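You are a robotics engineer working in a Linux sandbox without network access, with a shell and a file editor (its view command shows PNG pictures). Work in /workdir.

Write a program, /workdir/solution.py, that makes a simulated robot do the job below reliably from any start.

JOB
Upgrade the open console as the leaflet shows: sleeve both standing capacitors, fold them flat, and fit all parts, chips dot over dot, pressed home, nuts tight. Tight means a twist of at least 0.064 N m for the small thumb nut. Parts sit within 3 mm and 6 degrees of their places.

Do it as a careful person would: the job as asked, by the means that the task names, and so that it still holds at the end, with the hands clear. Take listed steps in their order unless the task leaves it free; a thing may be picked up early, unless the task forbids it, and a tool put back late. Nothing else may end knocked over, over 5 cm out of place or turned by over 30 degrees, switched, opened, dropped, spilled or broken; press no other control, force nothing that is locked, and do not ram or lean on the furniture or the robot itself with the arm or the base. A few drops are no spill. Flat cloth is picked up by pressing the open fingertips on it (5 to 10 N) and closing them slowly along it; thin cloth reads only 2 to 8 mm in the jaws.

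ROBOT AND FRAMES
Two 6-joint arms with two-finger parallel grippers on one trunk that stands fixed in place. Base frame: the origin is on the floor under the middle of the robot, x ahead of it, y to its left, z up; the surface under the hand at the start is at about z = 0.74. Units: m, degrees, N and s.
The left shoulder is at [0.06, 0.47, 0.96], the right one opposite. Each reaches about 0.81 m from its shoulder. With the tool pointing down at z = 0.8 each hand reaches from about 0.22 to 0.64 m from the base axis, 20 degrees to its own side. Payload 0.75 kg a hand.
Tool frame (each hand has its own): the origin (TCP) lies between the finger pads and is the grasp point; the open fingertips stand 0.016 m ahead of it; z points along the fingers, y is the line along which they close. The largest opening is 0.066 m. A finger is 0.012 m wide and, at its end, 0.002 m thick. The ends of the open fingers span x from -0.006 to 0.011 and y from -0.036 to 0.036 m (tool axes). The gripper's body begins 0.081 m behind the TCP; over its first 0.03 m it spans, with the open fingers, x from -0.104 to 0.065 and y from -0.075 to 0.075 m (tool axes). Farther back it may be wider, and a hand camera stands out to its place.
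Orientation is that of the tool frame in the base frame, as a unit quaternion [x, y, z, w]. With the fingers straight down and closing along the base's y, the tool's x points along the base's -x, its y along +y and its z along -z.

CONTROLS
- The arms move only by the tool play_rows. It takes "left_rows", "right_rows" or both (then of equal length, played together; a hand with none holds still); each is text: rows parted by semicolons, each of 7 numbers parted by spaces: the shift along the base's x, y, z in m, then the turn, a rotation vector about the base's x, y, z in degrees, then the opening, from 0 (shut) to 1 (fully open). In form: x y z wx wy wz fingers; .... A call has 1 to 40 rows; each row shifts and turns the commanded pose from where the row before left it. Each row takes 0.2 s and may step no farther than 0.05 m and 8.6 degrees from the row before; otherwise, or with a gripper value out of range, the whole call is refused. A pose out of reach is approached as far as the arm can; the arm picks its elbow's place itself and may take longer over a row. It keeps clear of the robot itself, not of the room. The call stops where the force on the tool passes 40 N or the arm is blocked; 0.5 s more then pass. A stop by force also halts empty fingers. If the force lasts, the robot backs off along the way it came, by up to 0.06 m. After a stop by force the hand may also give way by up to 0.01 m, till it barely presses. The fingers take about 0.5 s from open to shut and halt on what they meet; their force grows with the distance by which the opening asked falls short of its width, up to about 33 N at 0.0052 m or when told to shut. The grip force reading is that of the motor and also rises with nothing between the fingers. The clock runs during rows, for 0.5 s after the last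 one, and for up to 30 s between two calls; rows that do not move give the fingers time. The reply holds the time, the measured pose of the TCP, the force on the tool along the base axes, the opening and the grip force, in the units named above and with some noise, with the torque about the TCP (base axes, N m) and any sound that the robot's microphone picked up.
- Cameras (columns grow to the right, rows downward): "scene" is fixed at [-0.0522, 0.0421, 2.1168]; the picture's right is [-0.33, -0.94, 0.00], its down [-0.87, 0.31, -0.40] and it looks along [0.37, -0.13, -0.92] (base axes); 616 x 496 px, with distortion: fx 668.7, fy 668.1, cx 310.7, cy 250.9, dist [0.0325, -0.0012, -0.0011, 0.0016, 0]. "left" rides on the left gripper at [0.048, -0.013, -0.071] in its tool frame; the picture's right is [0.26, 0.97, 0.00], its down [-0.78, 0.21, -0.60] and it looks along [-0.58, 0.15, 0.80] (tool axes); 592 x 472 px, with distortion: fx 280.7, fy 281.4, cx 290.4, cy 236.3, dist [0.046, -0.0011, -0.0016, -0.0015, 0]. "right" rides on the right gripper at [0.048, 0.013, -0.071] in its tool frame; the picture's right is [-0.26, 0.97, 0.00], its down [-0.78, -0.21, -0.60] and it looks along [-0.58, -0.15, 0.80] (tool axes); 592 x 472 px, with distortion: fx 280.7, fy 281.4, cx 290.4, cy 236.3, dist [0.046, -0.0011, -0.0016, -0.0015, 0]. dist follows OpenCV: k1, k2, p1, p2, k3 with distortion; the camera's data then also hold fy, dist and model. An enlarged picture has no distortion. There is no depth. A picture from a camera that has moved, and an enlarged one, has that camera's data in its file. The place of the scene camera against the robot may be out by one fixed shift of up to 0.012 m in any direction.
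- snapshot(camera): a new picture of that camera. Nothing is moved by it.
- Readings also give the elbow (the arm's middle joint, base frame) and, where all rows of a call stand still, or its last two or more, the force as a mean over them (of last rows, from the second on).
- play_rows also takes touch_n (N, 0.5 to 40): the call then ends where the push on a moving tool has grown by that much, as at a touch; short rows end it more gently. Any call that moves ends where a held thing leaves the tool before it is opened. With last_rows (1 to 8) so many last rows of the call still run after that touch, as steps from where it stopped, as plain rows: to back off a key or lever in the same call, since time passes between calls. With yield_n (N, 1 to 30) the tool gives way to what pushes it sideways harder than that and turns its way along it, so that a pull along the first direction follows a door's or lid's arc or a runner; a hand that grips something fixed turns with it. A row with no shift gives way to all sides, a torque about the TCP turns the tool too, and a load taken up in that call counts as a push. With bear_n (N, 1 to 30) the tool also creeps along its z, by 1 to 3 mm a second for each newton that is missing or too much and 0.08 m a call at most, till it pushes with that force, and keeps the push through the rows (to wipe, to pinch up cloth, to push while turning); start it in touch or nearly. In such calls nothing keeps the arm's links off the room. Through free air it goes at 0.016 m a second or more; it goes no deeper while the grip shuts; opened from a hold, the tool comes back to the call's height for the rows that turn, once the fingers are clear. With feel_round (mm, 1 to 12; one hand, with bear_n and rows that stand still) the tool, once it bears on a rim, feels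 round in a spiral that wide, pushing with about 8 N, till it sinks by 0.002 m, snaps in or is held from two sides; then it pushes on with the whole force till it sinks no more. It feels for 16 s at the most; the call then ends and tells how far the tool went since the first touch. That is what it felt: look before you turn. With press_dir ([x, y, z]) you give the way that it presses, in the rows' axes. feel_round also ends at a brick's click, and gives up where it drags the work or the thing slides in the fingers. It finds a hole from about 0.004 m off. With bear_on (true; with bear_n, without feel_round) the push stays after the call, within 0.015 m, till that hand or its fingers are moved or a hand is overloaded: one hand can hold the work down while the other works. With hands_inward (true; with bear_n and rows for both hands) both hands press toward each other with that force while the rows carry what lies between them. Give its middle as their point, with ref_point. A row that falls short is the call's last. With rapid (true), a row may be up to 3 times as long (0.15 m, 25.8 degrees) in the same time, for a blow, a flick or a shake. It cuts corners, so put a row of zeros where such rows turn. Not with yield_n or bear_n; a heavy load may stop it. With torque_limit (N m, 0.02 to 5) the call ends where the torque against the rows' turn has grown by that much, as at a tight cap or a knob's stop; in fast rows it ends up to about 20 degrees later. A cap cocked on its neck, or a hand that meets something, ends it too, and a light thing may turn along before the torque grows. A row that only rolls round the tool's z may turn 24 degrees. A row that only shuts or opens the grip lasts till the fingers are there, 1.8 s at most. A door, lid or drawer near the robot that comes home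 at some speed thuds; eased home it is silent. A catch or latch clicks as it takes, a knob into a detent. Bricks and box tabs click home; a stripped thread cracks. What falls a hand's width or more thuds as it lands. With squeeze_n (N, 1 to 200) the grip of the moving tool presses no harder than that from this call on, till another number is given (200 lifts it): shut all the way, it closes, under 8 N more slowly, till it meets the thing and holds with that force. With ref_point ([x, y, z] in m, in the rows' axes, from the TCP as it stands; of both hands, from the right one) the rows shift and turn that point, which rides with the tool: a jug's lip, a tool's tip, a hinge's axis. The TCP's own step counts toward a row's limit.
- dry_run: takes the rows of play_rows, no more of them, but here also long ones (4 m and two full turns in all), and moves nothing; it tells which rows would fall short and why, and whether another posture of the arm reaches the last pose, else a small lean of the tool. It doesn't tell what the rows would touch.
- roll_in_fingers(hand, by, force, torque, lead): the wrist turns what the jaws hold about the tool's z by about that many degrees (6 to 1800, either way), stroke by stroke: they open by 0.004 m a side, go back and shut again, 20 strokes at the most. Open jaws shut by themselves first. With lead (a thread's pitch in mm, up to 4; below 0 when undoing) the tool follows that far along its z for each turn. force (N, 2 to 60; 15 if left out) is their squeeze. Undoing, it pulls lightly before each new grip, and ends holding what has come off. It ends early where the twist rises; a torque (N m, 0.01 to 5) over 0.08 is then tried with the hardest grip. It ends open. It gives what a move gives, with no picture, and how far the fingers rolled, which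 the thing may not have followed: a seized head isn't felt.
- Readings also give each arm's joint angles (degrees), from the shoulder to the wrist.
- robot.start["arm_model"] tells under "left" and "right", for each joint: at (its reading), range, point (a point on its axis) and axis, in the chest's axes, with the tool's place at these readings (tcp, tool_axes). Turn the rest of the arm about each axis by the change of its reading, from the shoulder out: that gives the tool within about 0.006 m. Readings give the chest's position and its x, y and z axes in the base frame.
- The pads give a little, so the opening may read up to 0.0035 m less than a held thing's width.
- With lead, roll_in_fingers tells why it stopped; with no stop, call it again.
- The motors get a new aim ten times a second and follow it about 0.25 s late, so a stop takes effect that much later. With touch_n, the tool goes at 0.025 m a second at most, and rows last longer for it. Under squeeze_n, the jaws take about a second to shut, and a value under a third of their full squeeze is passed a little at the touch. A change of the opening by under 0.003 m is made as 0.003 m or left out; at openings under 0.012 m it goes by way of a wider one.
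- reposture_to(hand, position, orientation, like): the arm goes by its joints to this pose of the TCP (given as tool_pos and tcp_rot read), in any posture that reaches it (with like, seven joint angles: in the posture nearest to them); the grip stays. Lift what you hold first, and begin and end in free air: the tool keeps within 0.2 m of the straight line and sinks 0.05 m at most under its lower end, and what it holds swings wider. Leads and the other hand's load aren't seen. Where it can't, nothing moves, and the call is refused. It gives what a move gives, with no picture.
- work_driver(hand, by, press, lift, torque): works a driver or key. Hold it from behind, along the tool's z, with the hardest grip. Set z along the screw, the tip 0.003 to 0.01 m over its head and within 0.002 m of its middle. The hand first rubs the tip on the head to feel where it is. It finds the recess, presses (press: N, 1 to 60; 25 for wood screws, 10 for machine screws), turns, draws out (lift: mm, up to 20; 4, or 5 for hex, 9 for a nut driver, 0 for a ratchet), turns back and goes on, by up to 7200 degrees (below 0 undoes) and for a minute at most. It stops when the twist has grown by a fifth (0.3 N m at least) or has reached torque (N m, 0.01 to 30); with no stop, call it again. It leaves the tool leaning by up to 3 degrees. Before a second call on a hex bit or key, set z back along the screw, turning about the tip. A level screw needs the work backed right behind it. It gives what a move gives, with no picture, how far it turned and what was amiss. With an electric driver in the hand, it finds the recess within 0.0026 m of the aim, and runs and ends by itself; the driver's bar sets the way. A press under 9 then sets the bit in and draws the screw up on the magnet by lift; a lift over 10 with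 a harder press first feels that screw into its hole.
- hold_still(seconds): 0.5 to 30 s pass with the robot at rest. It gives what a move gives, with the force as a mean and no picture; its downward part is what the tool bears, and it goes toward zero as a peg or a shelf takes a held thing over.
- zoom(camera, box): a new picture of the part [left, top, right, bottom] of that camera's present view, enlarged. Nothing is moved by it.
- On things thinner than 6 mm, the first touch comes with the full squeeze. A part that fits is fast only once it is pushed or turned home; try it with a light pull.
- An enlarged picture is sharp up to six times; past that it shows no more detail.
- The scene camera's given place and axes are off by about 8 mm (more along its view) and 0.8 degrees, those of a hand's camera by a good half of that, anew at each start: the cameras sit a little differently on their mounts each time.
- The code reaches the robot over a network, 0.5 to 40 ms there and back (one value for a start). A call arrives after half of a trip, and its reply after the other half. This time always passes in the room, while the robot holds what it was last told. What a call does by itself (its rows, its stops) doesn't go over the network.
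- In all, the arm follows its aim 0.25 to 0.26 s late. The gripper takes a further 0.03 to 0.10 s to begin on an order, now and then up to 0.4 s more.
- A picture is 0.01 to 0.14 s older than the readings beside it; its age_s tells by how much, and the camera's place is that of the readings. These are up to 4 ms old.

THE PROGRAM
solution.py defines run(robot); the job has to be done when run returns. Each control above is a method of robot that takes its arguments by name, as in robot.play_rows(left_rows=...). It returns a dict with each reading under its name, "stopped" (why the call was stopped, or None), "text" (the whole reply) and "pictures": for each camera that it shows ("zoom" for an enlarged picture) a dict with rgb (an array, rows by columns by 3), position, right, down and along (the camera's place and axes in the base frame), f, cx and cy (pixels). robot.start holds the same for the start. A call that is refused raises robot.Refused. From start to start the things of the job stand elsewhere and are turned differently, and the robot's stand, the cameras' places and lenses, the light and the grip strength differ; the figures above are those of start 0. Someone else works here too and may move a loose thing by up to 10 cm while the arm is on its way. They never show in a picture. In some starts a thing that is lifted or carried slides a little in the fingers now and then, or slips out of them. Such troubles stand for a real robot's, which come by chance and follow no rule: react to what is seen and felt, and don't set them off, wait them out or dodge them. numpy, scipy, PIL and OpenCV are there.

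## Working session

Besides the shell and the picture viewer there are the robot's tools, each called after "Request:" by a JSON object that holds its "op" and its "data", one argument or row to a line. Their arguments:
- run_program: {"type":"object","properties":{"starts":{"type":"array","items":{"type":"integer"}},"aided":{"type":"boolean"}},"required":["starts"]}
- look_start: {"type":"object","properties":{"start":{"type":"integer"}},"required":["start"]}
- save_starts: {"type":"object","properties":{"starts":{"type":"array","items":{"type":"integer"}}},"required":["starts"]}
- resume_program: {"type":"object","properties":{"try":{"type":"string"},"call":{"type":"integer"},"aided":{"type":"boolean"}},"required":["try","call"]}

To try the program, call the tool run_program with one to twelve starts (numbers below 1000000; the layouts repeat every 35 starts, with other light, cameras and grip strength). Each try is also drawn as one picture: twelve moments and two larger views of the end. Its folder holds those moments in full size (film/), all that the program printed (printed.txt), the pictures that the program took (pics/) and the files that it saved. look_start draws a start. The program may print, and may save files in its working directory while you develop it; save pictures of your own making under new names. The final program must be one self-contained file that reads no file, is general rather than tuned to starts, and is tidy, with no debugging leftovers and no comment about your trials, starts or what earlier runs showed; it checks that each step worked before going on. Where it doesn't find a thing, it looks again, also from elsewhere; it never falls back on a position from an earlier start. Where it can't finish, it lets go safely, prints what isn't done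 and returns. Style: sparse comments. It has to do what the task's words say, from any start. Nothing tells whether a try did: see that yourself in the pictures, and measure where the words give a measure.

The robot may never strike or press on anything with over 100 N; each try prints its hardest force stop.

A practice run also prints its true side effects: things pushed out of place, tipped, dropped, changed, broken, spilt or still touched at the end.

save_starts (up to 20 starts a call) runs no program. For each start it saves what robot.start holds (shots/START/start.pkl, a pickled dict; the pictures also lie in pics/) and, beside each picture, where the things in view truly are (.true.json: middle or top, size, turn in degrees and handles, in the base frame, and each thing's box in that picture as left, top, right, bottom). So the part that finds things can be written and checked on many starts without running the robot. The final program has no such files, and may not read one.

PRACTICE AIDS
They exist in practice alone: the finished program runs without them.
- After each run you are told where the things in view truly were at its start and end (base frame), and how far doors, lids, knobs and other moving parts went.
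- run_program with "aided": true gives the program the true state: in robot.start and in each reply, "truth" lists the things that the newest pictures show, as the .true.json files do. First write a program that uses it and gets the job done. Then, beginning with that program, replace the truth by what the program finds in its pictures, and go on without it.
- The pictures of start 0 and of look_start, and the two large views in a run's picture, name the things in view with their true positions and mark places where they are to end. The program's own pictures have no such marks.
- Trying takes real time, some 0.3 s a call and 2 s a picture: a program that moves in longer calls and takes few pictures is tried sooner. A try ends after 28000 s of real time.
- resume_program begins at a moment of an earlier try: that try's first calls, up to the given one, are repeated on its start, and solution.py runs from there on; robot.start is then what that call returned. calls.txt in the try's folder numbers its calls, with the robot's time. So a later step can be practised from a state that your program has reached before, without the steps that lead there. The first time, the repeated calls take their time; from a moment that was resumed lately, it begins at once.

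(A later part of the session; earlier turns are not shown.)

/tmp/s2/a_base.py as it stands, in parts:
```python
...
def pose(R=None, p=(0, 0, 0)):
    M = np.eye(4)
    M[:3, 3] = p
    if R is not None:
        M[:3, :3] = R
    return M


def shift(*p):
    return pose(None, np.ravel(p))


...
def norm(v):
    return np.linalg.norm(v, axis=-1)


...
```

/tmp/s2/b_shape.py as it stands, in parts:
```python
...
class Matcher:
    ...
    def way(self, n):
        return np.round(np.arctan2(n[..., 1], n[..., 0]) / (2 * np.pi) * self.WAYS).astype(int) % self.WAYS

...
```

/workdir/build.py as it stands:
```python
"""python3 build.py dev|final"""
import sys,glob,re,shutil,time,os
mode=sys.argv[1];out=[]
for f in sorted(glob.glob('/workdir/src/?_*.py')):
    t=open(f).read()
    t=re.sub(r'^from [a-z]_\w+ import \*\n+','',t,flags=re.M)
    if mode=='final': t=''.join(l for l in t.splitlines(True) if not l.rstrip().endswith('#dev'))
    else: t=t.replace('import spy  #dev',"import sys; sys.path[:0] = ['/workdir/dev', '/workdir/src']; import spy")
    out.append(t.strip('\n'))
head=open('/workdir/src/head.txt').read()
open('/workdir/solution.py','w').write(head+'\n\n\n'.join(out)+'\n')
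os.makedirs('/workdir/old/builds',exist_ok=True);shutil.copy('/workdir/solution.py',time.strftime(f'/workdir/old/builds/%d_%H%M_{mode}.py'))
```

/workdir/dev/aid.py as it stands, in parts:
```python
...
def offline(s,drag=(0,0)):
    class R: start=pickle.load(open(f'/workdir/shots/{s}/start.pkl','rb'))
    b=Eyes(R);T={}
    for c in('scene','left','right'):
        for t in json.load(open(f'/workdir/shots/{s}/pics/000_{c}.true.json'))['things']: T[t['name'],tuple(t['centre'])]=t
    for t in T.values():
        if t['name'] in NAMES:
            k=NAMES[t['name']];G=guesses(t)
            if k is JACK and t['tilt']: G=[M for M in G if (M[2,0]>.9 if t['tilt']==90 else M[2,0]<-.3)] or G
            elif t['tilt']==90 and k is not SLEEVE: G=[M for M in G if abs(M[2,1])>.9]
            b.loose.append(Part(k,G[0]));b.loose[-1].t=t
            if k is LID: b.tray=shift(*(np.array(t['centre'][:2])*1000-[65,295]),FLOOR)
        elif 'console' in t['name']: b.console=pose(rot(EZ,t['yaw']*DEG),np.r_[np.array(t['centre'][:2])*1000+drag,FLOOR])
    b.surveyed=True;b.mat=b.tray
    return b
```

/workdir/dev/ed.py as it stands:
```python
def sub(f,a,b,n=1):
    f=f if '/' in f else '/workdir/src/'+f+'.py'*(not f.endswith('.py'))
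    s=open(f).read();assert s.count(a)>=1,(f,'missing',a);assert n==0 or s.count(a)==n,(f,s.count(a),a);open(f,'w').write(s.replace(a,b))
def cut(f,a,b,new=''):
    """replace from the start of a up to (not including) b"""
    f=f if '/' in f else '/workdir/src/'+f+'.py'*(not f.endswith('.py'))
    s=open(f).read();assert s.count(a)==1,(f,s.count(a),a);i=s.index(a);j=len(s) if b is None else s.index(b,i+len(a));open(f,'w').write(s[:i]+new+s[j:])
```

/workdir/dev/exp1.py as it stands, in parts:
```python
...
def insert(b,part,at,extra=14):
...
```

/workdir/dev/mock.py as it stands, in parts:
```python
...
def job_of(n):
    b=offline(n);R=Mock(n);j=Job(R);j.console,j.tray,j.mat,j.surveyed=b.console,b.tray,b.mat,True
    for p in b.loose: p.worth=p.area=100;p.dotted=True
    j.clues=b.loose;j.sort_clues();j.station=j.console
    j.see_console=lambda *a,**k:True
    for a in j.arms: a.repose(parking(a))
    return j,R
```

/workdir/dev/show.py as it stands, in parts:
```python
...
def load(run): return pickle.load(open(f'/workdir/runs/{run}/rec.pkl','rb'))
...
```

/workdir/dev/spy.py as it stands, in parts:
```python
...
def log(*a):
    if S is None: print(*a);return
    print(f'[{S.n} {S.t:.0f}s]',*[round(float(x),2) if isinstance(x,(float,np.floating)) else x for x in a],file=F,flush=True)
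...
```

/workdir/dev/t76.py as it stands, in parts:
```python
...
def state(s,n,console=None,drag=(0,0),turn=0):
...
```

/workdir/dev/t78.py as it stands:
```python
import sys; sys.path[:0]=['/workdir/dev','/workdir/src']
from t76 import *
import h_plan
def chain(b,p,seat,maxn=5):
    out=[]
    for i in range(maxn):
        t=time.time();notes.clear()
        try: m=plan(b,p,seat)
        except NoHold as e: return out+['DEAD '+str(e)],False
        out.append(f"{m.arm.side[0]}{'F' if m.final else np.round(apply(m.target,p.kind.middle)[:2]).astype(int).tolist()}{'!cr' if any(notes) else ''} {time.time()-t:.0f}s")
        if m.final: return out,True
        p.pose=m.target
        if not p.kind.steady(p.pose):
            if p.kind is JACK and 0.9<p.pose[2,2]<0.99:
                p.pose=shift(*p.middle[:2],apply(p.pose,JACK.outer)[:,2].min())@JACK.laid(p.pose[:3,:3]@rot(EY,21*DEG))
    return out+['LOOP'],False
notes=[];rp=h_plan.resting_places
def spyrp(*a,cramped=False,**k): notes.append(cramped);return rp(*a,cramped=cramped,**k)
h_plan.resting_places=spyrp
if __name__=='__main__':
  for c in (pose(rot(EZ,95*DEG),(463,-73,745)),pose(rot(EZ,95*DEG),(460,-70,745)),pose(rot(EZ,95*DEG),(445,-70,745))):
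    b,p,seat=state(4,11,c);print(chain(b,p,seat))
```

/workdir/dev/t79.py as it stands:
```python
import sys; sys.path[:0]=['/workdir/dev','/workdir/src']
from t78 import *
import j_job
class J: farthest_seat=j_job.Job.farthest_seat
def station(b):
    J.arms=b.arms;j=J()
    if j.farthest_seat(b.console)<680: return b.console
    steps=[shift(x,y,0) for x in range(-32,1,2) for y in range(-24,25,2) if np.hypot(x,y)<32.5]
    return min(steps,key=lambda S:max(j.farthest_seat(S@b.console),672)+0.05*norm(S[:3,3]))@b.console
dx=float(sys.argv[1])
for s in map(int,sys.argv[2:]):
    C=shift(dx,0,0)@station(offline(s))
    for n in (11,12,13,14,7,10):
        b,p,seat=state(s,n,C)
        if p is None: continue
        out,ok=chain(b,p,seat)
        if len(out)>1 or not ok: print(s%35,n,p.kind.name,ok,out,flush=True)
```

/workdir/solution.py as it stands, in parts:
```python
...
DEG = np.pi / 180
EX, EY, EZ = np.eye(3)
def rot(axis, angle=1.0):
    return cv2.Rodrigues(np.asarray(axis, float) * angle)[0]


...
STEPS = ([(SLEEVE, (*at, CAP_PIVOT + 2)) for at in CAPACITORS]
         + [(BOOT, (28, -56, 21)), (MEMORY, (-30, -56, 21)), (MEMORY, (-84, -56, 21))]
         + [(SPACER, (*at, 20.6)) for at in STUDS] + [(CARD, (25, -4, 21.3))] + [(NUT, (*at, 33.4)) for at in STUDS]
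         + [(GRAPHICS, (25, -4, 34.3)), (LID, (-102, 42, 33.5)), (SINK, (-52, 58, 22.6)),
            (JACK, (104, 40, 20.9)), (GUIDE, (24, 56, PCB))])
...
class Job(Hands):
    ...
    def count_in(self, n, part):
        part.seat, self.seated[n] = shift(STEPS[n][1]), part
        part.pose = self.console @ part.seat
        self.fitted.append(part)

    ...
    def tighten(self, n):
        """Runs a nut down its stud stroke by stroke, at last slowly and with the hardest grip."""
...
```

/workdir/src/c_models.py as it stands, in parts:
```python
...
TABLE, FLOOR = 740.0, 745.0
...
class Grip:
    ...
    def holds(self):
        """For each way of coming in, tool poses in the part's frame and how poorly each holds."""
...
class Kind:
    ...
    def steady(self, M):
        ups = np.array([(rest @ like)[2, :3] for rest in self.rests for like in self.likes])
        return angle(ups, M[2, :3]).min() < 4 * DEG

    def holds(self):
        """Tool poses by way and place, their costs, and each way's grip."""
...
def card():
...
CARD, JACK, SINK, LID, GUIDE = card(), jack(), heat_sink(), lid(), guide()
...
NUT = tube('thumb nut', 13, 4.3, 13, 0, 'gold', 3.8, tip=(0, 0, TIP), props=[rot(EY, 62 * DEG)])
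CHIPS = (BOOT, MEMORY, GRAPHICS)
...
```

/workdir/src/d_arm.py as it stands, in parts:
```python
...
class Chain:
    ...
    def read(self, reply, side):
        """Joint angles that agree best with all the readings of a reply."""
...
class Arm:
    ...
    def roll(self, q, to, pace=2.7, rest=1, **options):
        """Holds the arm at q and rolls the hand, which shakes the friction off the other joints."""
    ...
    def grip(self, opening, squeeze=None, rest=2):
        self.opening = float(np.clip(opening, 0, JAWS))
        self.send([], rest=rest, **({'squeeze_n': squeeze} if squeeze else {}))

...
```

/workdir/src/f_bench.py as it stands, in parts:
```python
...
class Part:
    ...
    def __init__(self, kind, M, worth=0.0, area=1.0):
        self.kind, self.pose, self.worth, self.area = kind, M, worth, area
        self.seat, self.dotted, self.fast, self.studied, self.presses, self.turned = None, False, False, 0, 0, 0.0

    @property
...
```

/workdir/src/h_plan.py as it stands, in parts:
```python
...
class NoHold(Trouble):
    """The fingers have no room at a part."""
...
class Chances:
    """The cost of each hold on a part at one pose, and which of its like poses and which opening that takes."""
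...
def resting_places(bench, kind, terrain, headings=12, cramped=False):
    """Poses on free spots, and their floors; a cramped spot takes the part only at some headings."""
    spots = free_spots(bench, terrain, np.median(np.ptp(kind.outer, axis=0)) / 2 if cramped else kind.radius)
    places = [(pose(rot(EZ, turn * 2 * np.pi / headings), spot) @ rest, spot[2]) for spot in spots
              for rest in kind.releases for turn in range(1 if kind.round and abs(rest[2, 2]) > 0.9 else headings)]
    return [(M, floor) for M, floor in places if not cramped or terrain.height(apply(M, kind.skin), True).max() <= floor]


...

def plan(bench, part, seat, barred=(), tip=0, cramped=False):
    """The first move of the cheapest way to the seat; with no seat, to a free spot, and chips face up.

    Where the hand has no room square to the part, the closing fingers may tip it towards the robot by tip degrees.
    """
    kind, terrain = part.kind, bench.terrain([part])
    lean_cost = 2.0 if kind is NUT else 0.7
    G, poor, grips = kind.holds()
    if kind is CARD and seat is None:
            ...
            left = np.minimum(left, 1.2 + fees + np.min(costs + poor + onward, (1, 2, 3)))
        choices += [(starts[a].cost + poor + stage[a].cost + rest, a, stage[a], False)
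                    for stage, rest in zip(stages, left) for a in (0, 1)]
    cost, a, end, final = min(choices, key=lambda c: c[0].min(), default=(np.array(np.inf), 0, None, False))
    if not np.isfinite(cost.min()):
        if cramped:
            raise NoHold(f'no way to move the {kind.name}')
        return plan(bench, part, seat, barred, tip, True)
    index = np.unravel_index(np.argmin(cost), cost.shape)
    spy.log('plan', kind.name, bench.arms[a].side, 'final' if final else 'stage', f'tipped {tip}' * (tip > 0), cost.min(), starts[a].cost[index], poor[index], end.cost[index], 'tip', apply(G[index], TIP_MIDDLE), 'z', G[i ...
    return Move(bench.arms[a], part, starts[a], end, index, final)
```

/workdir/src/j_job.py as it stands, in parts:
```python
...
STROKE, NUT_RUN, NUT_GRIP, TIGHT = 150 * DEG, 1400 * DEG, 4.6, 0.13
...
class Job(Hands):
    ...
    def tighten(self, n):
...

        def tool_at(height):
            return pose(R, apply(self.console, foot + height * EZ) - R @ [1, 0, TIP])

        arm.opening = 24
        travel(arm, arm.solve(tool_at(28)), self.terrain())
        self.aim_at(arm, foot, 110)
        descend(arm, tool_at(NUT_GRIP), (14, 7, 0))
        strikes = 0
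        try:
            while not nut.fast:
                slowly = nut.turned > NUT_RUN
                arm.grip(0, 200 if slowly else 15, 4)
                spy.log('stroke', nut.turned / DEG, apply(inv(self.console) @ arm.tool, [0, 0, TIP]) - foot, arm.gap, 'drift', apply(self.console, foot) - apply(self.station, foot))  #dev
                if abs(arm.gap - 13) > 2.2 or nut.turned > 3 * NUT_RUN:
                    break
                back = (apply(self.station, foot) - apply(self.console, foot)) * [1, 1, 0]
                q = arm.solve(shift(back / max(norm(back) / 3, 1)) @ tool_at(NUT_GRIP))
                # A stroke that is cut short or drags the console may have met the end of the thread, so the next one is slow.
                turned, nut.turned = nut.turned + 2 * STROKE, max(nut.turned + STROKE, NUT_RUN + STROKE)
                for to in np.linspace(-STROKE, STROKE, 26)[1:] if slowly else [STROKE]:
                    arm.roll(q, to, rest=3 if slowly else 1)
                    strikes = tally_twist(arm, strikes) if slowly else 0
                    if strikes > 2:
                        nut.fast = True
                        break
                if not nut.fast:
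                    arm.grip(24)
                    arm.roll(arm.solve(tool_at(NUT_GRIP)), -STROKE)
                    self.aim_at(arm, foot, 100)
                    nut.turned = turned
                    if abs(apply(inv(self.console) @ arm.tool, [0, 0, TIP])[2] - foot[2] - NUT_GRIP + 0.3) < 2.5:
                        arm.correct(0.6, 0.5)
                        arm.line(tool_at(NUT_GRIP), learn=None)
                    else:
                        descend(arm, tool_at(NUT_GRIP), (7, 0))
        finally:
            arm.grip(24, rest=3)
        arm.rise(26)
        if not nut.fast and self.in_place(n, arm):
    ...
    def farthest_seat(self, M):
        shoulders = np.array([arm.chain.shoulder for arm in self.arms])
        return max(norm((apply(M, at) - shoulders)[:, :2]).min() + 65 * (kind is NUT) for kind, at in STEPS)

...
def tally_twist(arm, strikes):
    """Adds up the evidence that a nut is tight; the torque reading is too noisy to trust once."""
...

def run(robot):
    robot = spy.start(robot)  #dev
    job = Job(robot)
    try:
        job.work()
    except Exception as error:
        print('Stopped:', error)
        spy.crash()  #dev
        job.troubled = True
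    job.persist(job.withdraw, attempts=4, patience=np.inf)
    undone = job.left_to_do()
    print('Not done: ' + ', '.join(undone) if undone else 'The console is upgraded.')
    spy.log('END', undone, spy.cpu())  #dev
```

```bash
cd /workdir; cat /tmp/sw1.txt /tmp/sw2.txt; python3 - <<'E'
import json,glob,numpy as np
for n in (1018,1027,1035,1042,1045):
    f=[g for g in glob.glob('runs/022_start424/pics/*.json') if int(g.split('/')[-1].split('_')[0])==n]
    for g in f:
        j=json.load(open(g));print(g,np.round(np.array(j['position'])*1000,1),np.round(j['along'],3),np.round(j['right'],3))
E
grep -n "def aim_at" -B1 -A22 src/g_sight.py;  grep -n "def glimpse" -A16 src/g_sight.py; grep -n "def see_console" -A32 src/g_sight.py
```

```text
0 12 heat sink True ['l[346, 98] 3s', 'rF 0s']
3 12 heat sink True ['l[388, 52] 3s', 'rF 0s']
4 11 modulator lid True ['l[494, 108] 2s', 'rF 0s']
18 13 jack block True ['r[366, -212] 1s', 'rF 0s']
22 11 modulator lid True ['l[352, 90] 3s', 'rF 1s']
23 11 modulator lid True ['l[412, 80] 2s', 'rF 0s']
23 12 heat sink True ['l[402, 68] 3s', 'rF 0s']
runs/022_start424/pics/1027_zoom.json [488.8  -2.9 900. ] [-0.389  0.006 -0.921] [ 0.184 -0.979 -0.084]
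182-
183:    def aim_at(self, arm, spot, size, settle=True):
184-        if not self.glimpse(arm, spot, size, settle):
185-            arm.adrift = True
186-            raise Trouble('the console is not where it was')
187-
188-    def check_console(self):
189-        """Finds the console again after it may have been moved."""
190-        for attempt in range(4):
191-            view = self.look_down(apply(self.console, [0, 0, PCB]), 260, 260, whim=0.2 * attempt)
192-            if view is not None:
193-                rough = track(self.board(), view, self.console, 45, stiffness(20, 3), range(-12, 13, 3))
194-                if rough.score > 0.45:
195-                    self.set_console(rough.pose)
196-                    return self.see_console(view)
197-            if attempt == 1:
198-                arm = self.free_arms()[0]
199-                self.clear_for(arm)
200-                self.set_console(self.find_console(arm)[1].pose)
201-
202-
203-def best_in_views(shape, views, starts):
204-    """The level pose of a large shape that suits all the views best, and its score."""
205-    prior, best = stiffness((20, 20, 1), (0.3, 0.3, 1)), (0.0, starts[0])
175:    def glimpse(self, arm, spot, size, settle=True):
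176-        """Measures the console round a spot on it, past what the arm holds."""
177-        screens = [(arm.load.kind.shape, arm.tool @ arm.held)] if arm.load else []
178-        view = arm.look_at(apply(self.console, spot), size, settle)
179-        seen = self.see_console(view, screens, spot)
180-        spy.show(view, 'both', (self.board(), self.console), *screens)  #dev
181-        return seen
182-
183-    def aim_at(self, arm, spot, size, settle=True):
184-        if not self.glimpse(arm, spot, size, settle):
185-            arm.adrift = True
186-            raise Trouble('the console is not where it was')
187-
188-    def check_console(self):
189-        """Finds the console again after it may have been moved."""
190-        for attempt in range(4):
191-            view = self.look_down(apply(self.console, [0, 0, PCB]), 260, 260, whim=0.2 * attempt)
161:    def see_console(self, view, screens=(), near=None):
162-        """Measures the console in a picture; tells whether that went well."""
163-        board = self.board()
164-        fit = track(board, view, self.console, 5, stiffness(4, 1), screens=screens, grain=0.5)
165-        if fit.score < 0.58:
166-            wide = track(board, view, self.console, 22, stiffness(10, 2), (-4, -2, 0, 2, 4), screens)
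167-            fit = wide if wide.score > fit.score + 0.05 else fit
168-        spy.log('console', fit.score, fit.seen, untwist(inv(self.console) @ fit.pose) / [1, 1, 1, DEG, DEG, DEG])  #dev
169-        moved = np.inf if near is None else norm(apply(fit.pose, near) - apply(self.console, near))
170-        seen = fit.score > (0.38 if moved < 1.5 else 0.48)
171-        if seen:
172-            self.set_console(fit.pose, near)
173-        return seen
174-
175-    def glimpse(self, arm, spot, size, settle=True):
176-        """Measures the console round a spot on it, past what the arm holds."""
177-        screens = [(arm.load.kind.shape, arm.tool @ arm.held)] if arm.load else []
178-        view = arm.look_at(apply(self.console, spot), size, settle)
179-        seen = self.see_console(view, screens, spot)
180-        spy.show(view, 'both', (self.board(), self.console), *screens)  #dev
181-        return seen
182-
183-    def aim_at(self, arm, spot, size, settle=True):
184-        if not self.glimpse(arm, spot, size, settle):
185-            arm.adrift = True
186-            raise Trouble('the console is not where it was')
187-
188-    def check_console(self):
189-        """Finds the console again after it may have been moved."""
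190-        for attempt in range(4):
191-            view = self.look_down(apply(self.console, [0, 0, PCB]), 260, 260, whim=0.2 * attempt)
192-            if view is not None:
193-                rough = track(self.board(), view, self.console, 45, stiffness(20, 3), range(-12, 13, 3))
```

```bash
cd /workdir; python3 - <<'E'
import sys; sys.path.insert(0,'/workdir/dev')
from ed import *
sub('j_job','''        strikes = 0
        try:
            while not nut.fast:
                slowly = nut.turned > NUT_RUN
''','''        try:
            while not nut.fast:
                slowly = nut.wary or nut.turned > NUT_RUN
''')
sub('j_job','''                turned, nut.turned = nut.turned + 2 * STROKE, max(nut.turned + STROKE, NUT_RUN + STROKE)
                for to in np.linspace(-STROKE, STROKE, 26)[1:] if slowly else [STROKE]:
                    arm.roll(q, to, rest=3 if slowly else 1)
                    strikes = tally_twist(arm, strikes) if slowly else 0
                    if strikes > 2:
                        nut.fast = True
                        break
                if not nut.fast:
''','''                nut.wary = True
                turn, resisted = stroke(arm, q, slowly)
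                nut.turned += turn
                # Friction in the arm can pass for a tight nut, but hardly again right after a new grip.
                nut.fast = resisted and ((nut.snug and turn < STROKE) or nut.turned > 1.6 * NUT_RUN)
                nut.snug = resisted
                if not nut.fast:
''')
sub('j_job','''                    nut.turned = turned
''','''                    nut.wary = slowly
''')
sub('j_job','''def run(robot):
''','''def stroke(arm, q, slowly):
    """Turns a nut by one roll of the hand; tells how far, and whether it resisted."""
    strikes = 0
    for to in np.linspace(-STROKE, STROKE, 26)[1:] if slowly else [STROKE]:
        arm.roll(q, to, rest=3 if slowly else 1)
        strikes = tally_twist(arm, strikes) if slowly else 0
        if strikes > 2:
            break
    return to + STROKE, strikes > 2


def run(robot):
''')
sub('f_bench','''        self.seat, self.dotted, self.fast, self.studied, self.presses, self.turned = None, False, False, 0, 0, 0.0
''','''        self.seat, self.dotted, self.fast, self.studied, self.presses = None, False, False, 0, 0
        self.turned, self.wary, self.snug = 0.0, False, False
''')
E
grep -n "\.turned" src/*.py; cat /tmp/sw1.txt /tmp/sw2.txt
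```

```text
src/f_bench.py:49:        self.turned, self.wary, self.snug = 0.0, False, False
src/j_job.py:250:                slowly = nut.wary or nut.turned > NUT_RUN
src/j_job.py:252:                spy.log('stroke', nut.turned / DEG, apply(inv(self.console) @ arm.tool, [0, 0, TIP]) - foot, arm.gap, 'drift', apply(self.console, foot) - apply(self.station, foot))  #dev
src/j_job.py:253:                if abs(arm.gap - 13) > 2.2 or nut.turned > 3 * NUT_RUN:
src/j_job.py:260:                nut.turned += turn
src/j_job.py:262:                nut.fast = resisted and ((nut.snug and turn < STROKE) or nut.turned > 1.6 * NUT_RUN)
src/j_job.py:278:            nut.turned = min(nut.turned, 2 * NUT_RUN)
0 12 heat sink True ['l[346, 98] 3s', 'rF 0s']
3 12 heat sink True ['l[388, 52] 3s', 'rF 0s']
4 11 modulator lid True ['l[494, 108] 2s', 'rF 0s']
5 13 jack block True ['r[364, -230] 1s', 'rF 0s']
6 12 heat sink True ['l[338, 108] 4s', 'rF 0s']
6 10 graphics chip True ['r[360, -276] 2s', 'rF 0s']
Traceback (most recent call last):
  File "/workdir/dev/t79.py", line 14, in <module>
    b,p,seat=state(s,n,C)
             ~~~~~^^^^^^^
  File "/workdir/dev/t76.py", line 5, in state
    b=offline(s,drag);b.bumps=[];b.leaflet=b.mat@shift(200,0,-5)
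                                           ~~~~~^~~~~~~~~~~~~~~~
ValueError: matmul: Input operand 0 does not have enough dimensions (has 0, gufunc core with signature (n?,k),(k,m?)->(n?,m?) requires 1)
18 13 jack block True ['r[366, -212] 1s', 'rF 0s']
22 11 modulator lid True ['l[352, 90] 3s', 'rF 1s']
23 11 modulator lid True ['l[412, 80] 2s', 'rF 0s']
23 12 heat sink True ['l[402, 68] 3s', 'rF 0s']
25 13 jack block True ['r[350, -10] 1s', 'lF 0s']
25 7 upgrade card True ['r[400, -490] 1s', 'rF 0s']
26 12 heat sink True ['l[338, 108] 3s', 'rF 0s']
27 13 jack block True ['r[364, -230] 1s', 'rF 0s']
29 13 jack block True ['r[362, -232] 1s', 'r[362, -232] 1s', 'rF 0s']
30 13 jack block True ['r[364, -230] 1s', 'rF 0s']
```

```bash
cd /workdir; python3 - <<'E'
import re
s=open('dev/aid.py').read()
s=s.replace("    b.surveyed=True;b.mat=b.tray\n","    if b.tray is None: b.tray=shift(455,b.console[1,3]-30,FLOOR);print('no lid in',s)\n    b.surveyed=True;b.mat=b.tray\n")
open('dev/aid.py','w').write(s)
E
export OMP_NUM_THREADS=1 OPENBLAS_NUM_THREADS=1; python3 dev/t79.py -12 $(seq 357 367) 2>&1 | uniq; cat /tmp/sw2.txt | tail -5
```

```text
no lid in 358
15 13 jack block True ['r[364, -230] 1s', 'rF 0s']
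17 13 jack block True ['r[364, -230] 1s', 'rF 0s']
25 7 upgrade card True ['r[400, -490] 1s', 'rF 0s']
26 12 heat sink True ['l[338, 108] 3s', 'rF 0s']
27 13 jack block True ['r[364, -230] 1s', 'rF 0s']
29 13 jack block True ['r[362, -232] 1s', 'r[362, -232] 1s', 'rF 0s']
30 13 jack block True ['r[364, -230] 1s', 'rF 0s']
```

```bash
cd /workdir; cat > dev/t80.py <<'E'
import sys; sys.path[:0]=['/workdir/dev','/workdir/src']
from t78 import *
import j_job
class J: farthest_seat=j_job.Job.farthest_seat
def station(b):
    J.arms=b.arms;j=J()
    if j.farthest_seat(b.console)<680: return b.console
    steps=[shift(x,y,0) for x in range(-32,1,2) for y in range(-24,25,2) if np.hypot(x,y)<32.5]
    return min(steps,key=lambda S:max(j.farthest_seat(S@b.console),672)+0.05*norm(S[:3,3]))@b.console
if __name__=='__main__':
  seed=int(sys.argv[1]);rng=np.random.default_rng(seed);N=D=0
  for s in map(int,sys.argv[2:]):
    S=station(offline(s))
    for n in range(15):
        d=rng.normal(0,7,2)*(n>7)+rng.normal(0,2,2);turn=rng.normal(0,1.5)*(n>7)
        b,p,seat=state(s,n,shift(*d,0)@S,turn=turn)
        if p is None: continue
        out,ok=chain(b,p,seat);N+=1
        if len(out)>2 or not ok or 'cr' in str(out): D+=not ok;print(s%35,n,p.kind.name,np.round(d),round(turn,1),np.round(p.middle),p.t['tilt'],ok,out,flush=True)
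  print('done',N,D)
E
export OMP_NUM_THREADS=1 OPENBLAS_NUM_THREADS=1; (timeout 500 python3 dev/t80.py 1 $(seq 350 367) > /tmp/sw1.txt 2>&1 &); timeout 500 python3 dev/t80.py 2 $(seq 368 384) > /tmp/sw2.txt 2>&1; sleep 10; uniq /tmp/sw1.txt; uniq /tmp/sw2.txt
```

```text
3 4 memory chip [ 1. -1.] 0.0 [452. 224. 753.] 180 True ['l[388, 108] 4s', 'l[452, 224] 4s', 'lF 0s']
4 2 boot chip [-1. -2.] -0.0 [338. 108. 749.] 180 True ['l[402, 224] 4s', 'l[402, 224] 4s', 'l[338, 108] 4s', 'rF 0s']
4 4 memory chip [-2. -1.] -0.0 [338. 108. 749.] 180 True ['l[338, 108] 3s', 'l[402, 224] 4s', 'l[338, 108] 4s', 'rF 0s']
4 11 modulator lid [-4.  7.] -0.7 [494. 114. 772.] 0 True ['l[494, 114] 2s', 'l[494, 114] 2s', 'rF 0s']
5 4 memory chip [ 0. -2.] 0.0 [350.  94. 753.] 180 True ['l[388, 202] 4s', 'l[350, 94] 4s', 'lF 0s']
no lid in 358
11 2 boot chip [-2. -1.] 0.0 [340. 110. 753.] 180 True ['l[340, 110] 4s', 'l[340, 110] 4s', 'rF 0s']
20 2 boot chip [-0. -4.] 0.0 [352.  92. 753.] 180 True ['l[352, 92] 4s', 'l[352, 92] 4s', 'rF 0s']
20 6 spacer [-2.  0.] -0.0 [ 375. -289.  751.] 0 False ['DEAD no way to hold the spacer']
23 4 memory chip [-3.  3.] 0.0 [390. 204. 753.] 180 True ['l[390, 204] 3s', 'l[390, 204] 3s', 'lF 0s']
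29 13 jack block [-2.  4.] 0.1 [ 362. -230.  754.] 90 True ['r[362, -230] 1s', 'r[362, -230] 1s', 'rF 0s']
```

```bash
cd /workdir; grep -h " plan .* stage" runs/020_start*/log.txt runs/015_start*/log.txt | awk '{for(i=1;i<=NF;i++) if($i=="stage"){print $(i-3),$(i-2),$(i+1),$(i+2)}}' | sort | awk '{printf "%s; ",$0}'; echo; cat > dev/t81.py <<'E'
import sys; sys.path[:0]=['/workdir/dev','/workdir/src']
from t80 import *
import spy
spy.log=lambda *a:print('  ',*[np.round(x,2) if not isinstance(x,str) else x for x in a[:9]])
S=station(offline(354))
for d in((-4,7),(-12,0),(0,0)):
    b,p,seat=state(354,11,shift(*d,0)@S)
    for cr in (False,True):
        m=plan(b,p,seat,cramped=cr);print(d,cr,np.round(m.target[:3,3]),np.round(m.target[2,:3],1))
E
OMP_NUM_THREADS=1 OPENBLAS_NUM_THREADS=1 timeout 100 python3 dev/t81.py
```

```text
boot chip 2.03 0.14; boot chip 2.04 0.14; boot chip 2.06 0.16; boot chip 2.18 0.13; boot chip 2.21 0.86; boot chip 2.26 0.97; boot chip 2.29 0.89; boot chip 2.29 0.95; boot chip 2.29 0.95; boot chip 2.31 0.95; boot chip 2.33 0.14; boot chip 2.39 0.17; boot chip 2.64 0.48; boot chip 2.84 0.78; boot chip 4.13 0.21; boot chip 4.26 0.49; boot chip 6.7 1.39; boot chip 6.71 1.39; boot chip 7.03 1.33; boot chip 7.07 0.99; boot chip 7.24 1.16; boot chip 7.77 2.02; boot chip 8.07 1.99; boot chip 8.35 0.2; boot chip 8.35 0.2; boot chip 9.85 0.74; graphics chip 0.36 0.13; graphics chip 0.38 0.15; graphics chip 0.43 0.2; heat sink 1.98 0.17; heat sink 2.37 0.2; heat sink 2.46 0.16; jack block 2.01 0.07; jack block 2.04 0.07; jack block 2.32 0.25; jack block 2.48 0.2; jack block 2.58 0.09; jack block 3.06 0.37; jack block 3.22 0.49; memory chip 2.15 0.81; memory chip 2.17 0.14; memory chip 2.23 0.64; memory chip 2.29 1.01; memory chip 2.31 1.02; memory chip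 2.34 1.0; memory chip 2.34 1.01; memory chip 2.35 1.0; memory chip 2.47 0.2; memory chip 2.5 0.26; memory chip 2.56 0.21; memory chip 2.7 0.67; memory chip 2.72 0.69; memory chip 2.73 0.7; memory chip 2.87 0.34; memory chip 2.9 0.14; memory chip 2.99 0.59; memory chip 3.0 0.15; memory chip 3.05 1.77; memory chip 3.06 0.14; memory chip 3.27 0.32; memory chip 4.01 0.18; memory chip 4.01 0.92; memory chip 6.54 1.25; memory chip 6.57 1.29; memory chip 6.62 1.33; memory chip 6.71 1.05; memory chip 6.98 0.97; memory chip 7.07 1.36; memory chip 8.33 0.2; memory chip 8.4 2.39; memory chip 8.67 0.25; memory chip 8.73 0.27; memory chip 8.74 0.28; memory chip 8.81 0.35; memory chip 8.88 0.47; memory chip 9.85 0.86; modulator lid 2.6 0.12; plan sleeve 4.88 0.18; plan sleeve 4.93 0.17; plan sleeve 4.95 1.03; plan sleeve 4.98 1.05; plan sleeve 5.05 0.25; plan sleeve 5.28 1.38; plan sleeve 5.32 0.55; thumb nut 5.21 0.19; thumb nut 5.23 0.17; upgrade card 0.25 0.07; upgrade card 0.25 0.07; upgrade card 0.28 0.11; upgrade card 0.28 0.11; upgrade card 1.25 0.08; upgrade card 1.25 0.08; upgrade card 1.26 0.09; upgrade card 1.26 0.09; upgrade card 1.33 0.14; upgrade card 1.51 0.32; upgrade card 1.9 0.54; upgrade card 4.37 0.91; 
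   plan modulator lid left stage  7.17 0.88 0.02 1.09
(-4, 7) False [492. 110. 772.] [ 0. -1.  0.]
   plan modulator lid left stage  2.18 0.08 0.27 0.14
(-4, 7) True [336.   0. 745.] [0. 0. 1.]
   plan modulator lid left stage  5.78 0.88 0.02 1.42
(-12, 0) False [498. 110. 772.] [ 0. -1.  0.]
   plan modulator lid left stage  4.6 0.46 0.64 1.8
(-12, 0) True [ 338. -140.  745.] [0. 0. 1.]
   plan modulator lid left stage  5.98 0.88 0.02 1.42
(0, 0) False [498. 108. 772.] [ 0. -1.  0.]
   plan modulator lid left stage  2.15 0.08 0.27 0.13
(0, 0) True [338.   0. 745.] [0. 0. 1.]
```

```bash
cd /workdir; python3 - <<'E'
s=open('src/h_plan.py').read()
i=s.index('def plan(')
new='''def stopovers(bench, kind, terrain, places, poor, ends, cramped):
    """For each place, both arms' chances there and the cost of the rest of the way."""
    stages = [[Chances(arm, kind, M, terrain, floor=None if cramped else floor) for arm in bench.arms] for M, floor in places]
    costs = np.array([[c.cost for c in stage] for stage in stages]).reshape(-1, 2, *poor.shape)
    direct = np.array([end.cost for end in ends]) if ends else np.inf
    fees = np.array([cramped + 0.8 * (not kind.steady(M)) for M, _ in places])
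    left = fees + [0 if not ends and (kind not in (*CHIPS, CARD) or M[2, 2] > 0.9) else np.inf for M, _ in places]
    for _ in range(3):
        onward = np.minimum(direct, np.min(costs + left[:, None, None, None], 0, initial=np.inf))
        left = np.minimum(left, 1.2 + fees + np.min(costs + poor + onward, (1, 2, 3)))
    return zip(stages, left)


def plan(bench, part, seat, barred=(), tip=0):
    """The first move of the cheapest way to the seat; with no seat, to a free spot, and chips face up.

    Where the hand has no room square to the part, the closing fingers may tip it towards the robot by tip degrees.
    """
    kind, terrain = part.kind, bench.terrain([part])
    lean_cost = 2.0 if kind is NUT else 0.7
    G, poor, grips = kind.holds()
    if kind is CARD and seat is None:
        # A hold by the edges would also pinch what lies under the card.
        poor = poor + [[3.0 * (grip.width > 30)] for grip in grips]
    tipped = shift(part.middle) @ pose(rot(EY, -tip * DEG)) @ shift(-part.middle) @ part.pose
    starts = [Chances(arm, kind, tipped, terrain) for arm in bench.arms]
    if not any(np.isfinite(start.cost + poor).any() for start in starts):
        if tip >= 20:
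            raise NoHold(f'no way to hold the {kind.name}')
        return plan(bench, part, seat, barred, tip + 10)
    for start, arm in zip(starts, bench.arms):
        for side, tool in barred:
            near = np.einsum('ij,...ij', tool[:3, :3], start.likes[start.like][..., :3, :3] @ G[..., :3, :3]) > 2.9
            start.cost = start.cost + 1.5 * near * (side == arm.side)
    ends = [] if seat is None else [Chances(arm, kind, seat, terrain, True, lean_cost=lean_cost) for arm in bench.arms]
    choices = [(starts[a].cost + poor + end.cost, a, end, True) for a, end in enumerate(ends)]
    for cramped, bearable in ((False, 4.0), (True, 14.0 if kind.round or kind in CHIPS else 4.5)):
        if min([c[0].min() for c in choices], default=np.inf) > bearable:
            places = resting_places(bench, kind, bench.terrain() if seat is None and kind not in CHIPS else terrain, cramped=cramped)
            choices += [(starts[a].cost + poor + stage[a].cost + rest, a, stage[a], False)
                        for stage, rest in stopovers(bench, kind, terrain, places, poor, ends, cramped) for a in (0, 1)]
    cost, a, end, final = min(choices, key=lambda c: c[0].min(), default=(np.array(np.inf), 0, None, False))
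    if not np.isfinite(cost.min()):
        raise NoHold(f'no way to move the {kind.name}')
'''
j=s.index("    index = np.unravel_index(np.argmin(cost), cost.shape)\n    spy.log('plan'")
open('src/h_plan.py','w').write(s[:i]+new+s[j:])
E
cat > dev/t81.py <<'E'
import sys; sys.path[:0]=['/workdir/dev','/workdir/src']
from t80 import *
import spy
spy.log=lambda *a:print('  ',*[np.round(x,2) if not isinstance(x,str) else x for x in a[:9]])
for a in sys.argv[1:]:
    s,n,dx,dy=map(int,a.split(','))
    b,p,seat=state(s,n,shift(dx,dy,0)@station(offline(s)))
    print(a,chain(b,p,seat),flush=True)
E
export OMP_NUM_THREADS=1 OPENBLAS_NUM_THREADS=1; (timeout 100 python3 dev/t81.py 354,11,-4,7 354,11,-12,0 > /tmp/sw1.txt 2>&1 &);  timeout 100 python3 dev/t81.py 379,13,0,0 372,11,-8,0 373,12,-5,5 356,10,-12,0 375,7,0,0; cat /tmp/sw1.txt
```

```text
   plan jack block right stage  7.83 0.17 0.07 0.13
   plan jack block right stage  6.26 2.57 0.02 1.01
   plan jack block right final  0.63 0.12 0.02 0.49
379,13,0,0 (['r[362, -234]!cr 4s', 'r[362, -234]!cr 3s', 'rF 0s'], True)
   plan modulator lid left stage  2.24 0.08 0.07 0.17
   plan modulator lid right final  0.73 0.48 0.07 0.18
372,11,-8,0 (['l[354, 90] 3s', 'rF 0s'], True)
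   plan heat sink left stage  2.48 0.26 0.02 0.25
   plan heat sink right final  0.75 0.29 0.02 0.44
373,12,-5,5 (['l[402, 72] 3s', 'rF 0s'], True)
   plan graphics chip right stage  7.97 1.17 0.63 1.93
   plan graphics chip right final  3.04 0.72 0.54 1.79
356,10,-12,0 (['r[360, -276] 3s', 'rF 0s'], True)
   plan upgrade card right stage  4.32 0.86 1.1 0.08
   plan upgrade card right final  1.08 0.44 0.1 0.53
375,7,0,0 (['r[400, -490] 1s', 'rF 0s'], True)
   plan modulator lid left stage  3.18 0.08 0.27 0.14
   plan modulator lid right final  0.5 0.14 0.27 0.09
354,11,-4,7 (['l[336, 0]!cr 18s', 'rF 1s'], True)
```

```bash
cd /workdir; cat /tmp/sw1.txt; cat dev/t43.py | head -70; sed -n '/def tighten/,/def fit/p' src/j_job.py
```

```text
   plan modulator lid left stage  3.18 0.08 0.27 0.14
   plan modulator lid right final  0.5 0.14 0.27 0.09
354,11,-4,7 (['l[336, 0]!cr 18s', 'rF 1s'], True)
   plan modulator lid left stage  5.6 0.46 0.64 1.8
   plan modulator lid right final  0.51 0.15 0.27 0.09
354,11,-12,0 (['l[338, -140]!cr 13s', 'rF 0s'], True)
from mock import *
import spy;spy.log=lambda *a:print(*a) if a[0] in('stroke','stand up','drag','dragged','search','TROUBLE','tight travel') else None
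np.set_printoptions(precision=1,suppress=True)
for n in (3,7,12):
    j,R=job_of(n)
    for k in(0,1): R.width=6;j.stand_up(k)
    R.width=19;j.station=None;j.check_console=lambda:True;print(j.draw_console(),j.draw_console());j.station=j.console
    for k in (5,6,7,8): j.count_in(k,next(p for p in j.loose if p.kind is STEPS[k][0]))
    R.width=13;j.seated[8].turned=1000*DEG;R.tw=.25;j.tighten(8);print(j.seated[8].fast,R.t)
    R.width=0;j.take_in=lambda *a,**k:None;j.clues=[c for c in j.clues if c.kind not in(BOOT,CARD)];j.sort_clues();t=R.t
    if n==3: print(j.persist(j.fit,2),R.t-t,R.n)
    def tighten(self, n):
        """Runs a nut down its stud stroke by stroke, at last slowly and with the hardest grip."""
        nut = self.seated[n]
        foot = nut.seat[:3, 3]
        arm, M = self.hand_at(apply(self.console, foot + 5 * EZ), self.console[:3, 0])
        R = arm.tool_at(np.r_[arm.solve(M)[:5], -STROKE])[:3, :3]

        def tool_at(height):
            return pose(R, apply(self.console, foot + height * EZ) - R @ [1, 0, TIP])

        arm.opening = 24
        travel(arm, arm.solve(tool_at(28)), self.terrain())
        self.aim_at(arm, foot, 110)
        descend(arm, tool_at(NUT_GRIP), (14, 7, 0))
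        try:
            while not nut.fast:
                slowly = nut.wary or nut.turned > NUT_RUN
                arm.grip(0, 200 if slowly else 15, 4)
                spy.log('stroke', nut.turned / DEG, apply(inv(self.console) @ arm.tool, [0, 0, TIP]) - foot, arm.gap, 'drift', apply(self.console, foot) - apply(self.station, foot))  #dev
                if abs(arm.gap - 13) > 2.2 or nut.turned > 3 * NUT_RUN:
                    break
                back = (apply(self.station, foot) - apply(self.console, foot)) * [1, 1, 0]
                q = arm.solve(shift(back / max(norm(back) / 3, 1)) @ tool_at(NUT_GRIP))
                # A stroke that is cut short or drags the console may have met the end of the thread, so the next one is slow.
                nut.wary = True
                turn, resisted = stroke(arm, q, slowly)
                nut.turned += turn
                # Friction in the arm can pass for a tight nut, but hardly again right after a new grip.
                nut.fast = resisted and ((nut.snug and turn < STROKE) or nut.turned > 1.6 * NUT_RUN)
                nut.snug = resisted
                if not nut.fast:
                    arm.grip(24)
                    arm.roll(arm.solve(tool_at(NUT_GRIP)), -STROKE)
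                    self.aim_at(arm, foot, 100)
                    nut.wary = slowly
                    if abs(apply(inv(self.console) @ arm.tool, [0, 0, TIP])[2] - foot[2] - NUT_GRIP + 0.3) < 2.5:
                        arm.correct(0.6, 0.5)
                        arm.line(tool_at(NUT_GRIP), learn=None)
                    else:
                        descend(arm, tool_at(NUT_GRIP), (7, 0))
        finally:
            arm.grip(24, rest=3)
        arm.rise(26)
        if not nut.fast and self.in_place(n, arm):
            nut.turned = min(nut.turned, 2 * NUT_RUN)

    def fit(self, n):
```

```bash
cd /workdir; cat > dev/t82.py <<'E'
from mock import *
import spy;spy.log=lambda *a:print(*a) if a[0] in('stroke','TROUBLE') else None
np.set_printoptions(precision=1,suppress=True)
for start,tw in((0,.25),(1000,.05)):
    j,R=job_of(7);j.station=j.console
    for k in (5,6,7,8): j.count_in(k,next(p for p in j.loose if p.kind is STEPS[k][0]))
    j.in_place=lambda *a:True
    R.width=13;j.seated[8].turned=start*DEG;R.tw=tw;j.tighten(8);print(j.seated[8].fast,R.t,j.seated[8].turned/DEG)
E
cd dev; timeout 200 python3 t82.py; cd ..; python3 build.py final; python3 dev/lint.py | tail; diff solution.py old/solution_022.py | grep -c '^[<>]'; python3 -c "import solution"
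```

```text
stroke 0.0 [ 0.3 -1.   4.4] 13.0 drift [0. 0. 0.]
stroke 300.0 [ 0.3 -0.9  4.4] 13.0 drift [0. 0. 0.]
stroke 600.0 [ 0.3 -0.9  4.4] 13.0 drift [0. 0. 0.]
stroke 900.0 [ 0.3 -0.9  4.4] 13.0 drift [0. 0. 0.]
stroke 1200.0 [ 0.3 -0.9  4.4] 13.0 drift [0. 0. 0.]
stroke 1500.0 [ 0.3 -0.9  4.4] 13.0 drift [0. 0. 0.]
stroke 1524.0 [ 0.3 -0.9  4.4] 13.0 drift [0. 0. 0.]
True 84.70000000000046 1548.0
stroke 1000.0000000000001 [ 0.3 -1.   4.4] 13.0 drift [0. 0. 0.]
stroke 1300.0000000000002 [ 0.3 -0.9  4.4] 13.0 drift [0. 0. 0.]
stroke 1600.0000000000002 [ 0.3 -0.9  4.4] 13.0 drift [0. 0. 0.]
stroke 1900.0000000000002 [ 0.3 -0.9  4.4] 13.0 drift [0. 0. 0.]
stroke 2200.0000000000005 [ 0.3 -0.9  4.4] 13.0 drift [0. 0. 0.]
stroke 2500.0000000000005 [ 0.3 -0.9  4.4] 13.0 drift [0. 0. 0.]
stroke 2800.0000000000005 [ 0.3 -0.9  4.4] 13.0 drift [0. 0. 0.]
stroke 3100.0000000000005 [ 0.3 -0.9  4.4] 13.0 drift [0. 0. 0.]
stroke 3400.0000000000005 [ 0.3 -0.9  4.4] 13.0 drift [0. 0. 0.]
stroke 3700.0 [ 0.3 -0.9  4.4] 13.0 drift [0. 0. 0.]
stroke 4000.0000000000005 [ 0.3 -0.9  4.4] 13.0 drift [0. 0. 0.]
stroke 4300.0 [ 0.3 -0.9  4.4] 13.0 drift [0. 0. 0.]
False 438.79999999998915 2800.0
undefined y in top
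undefined x in top
undefined z in top
undefined at in top
undefined turn in top
undefined self in top
unused ['about_tips']
unread attrs []
unknown self/arm attrs {'WAYS', 'SIZE', 'ORIGIN'}
longest line 156
78
```

```bash
cd /workdir; cp solution.py old/solution_023.py; cp -r src old/src_023
```

```text
(no output)
```

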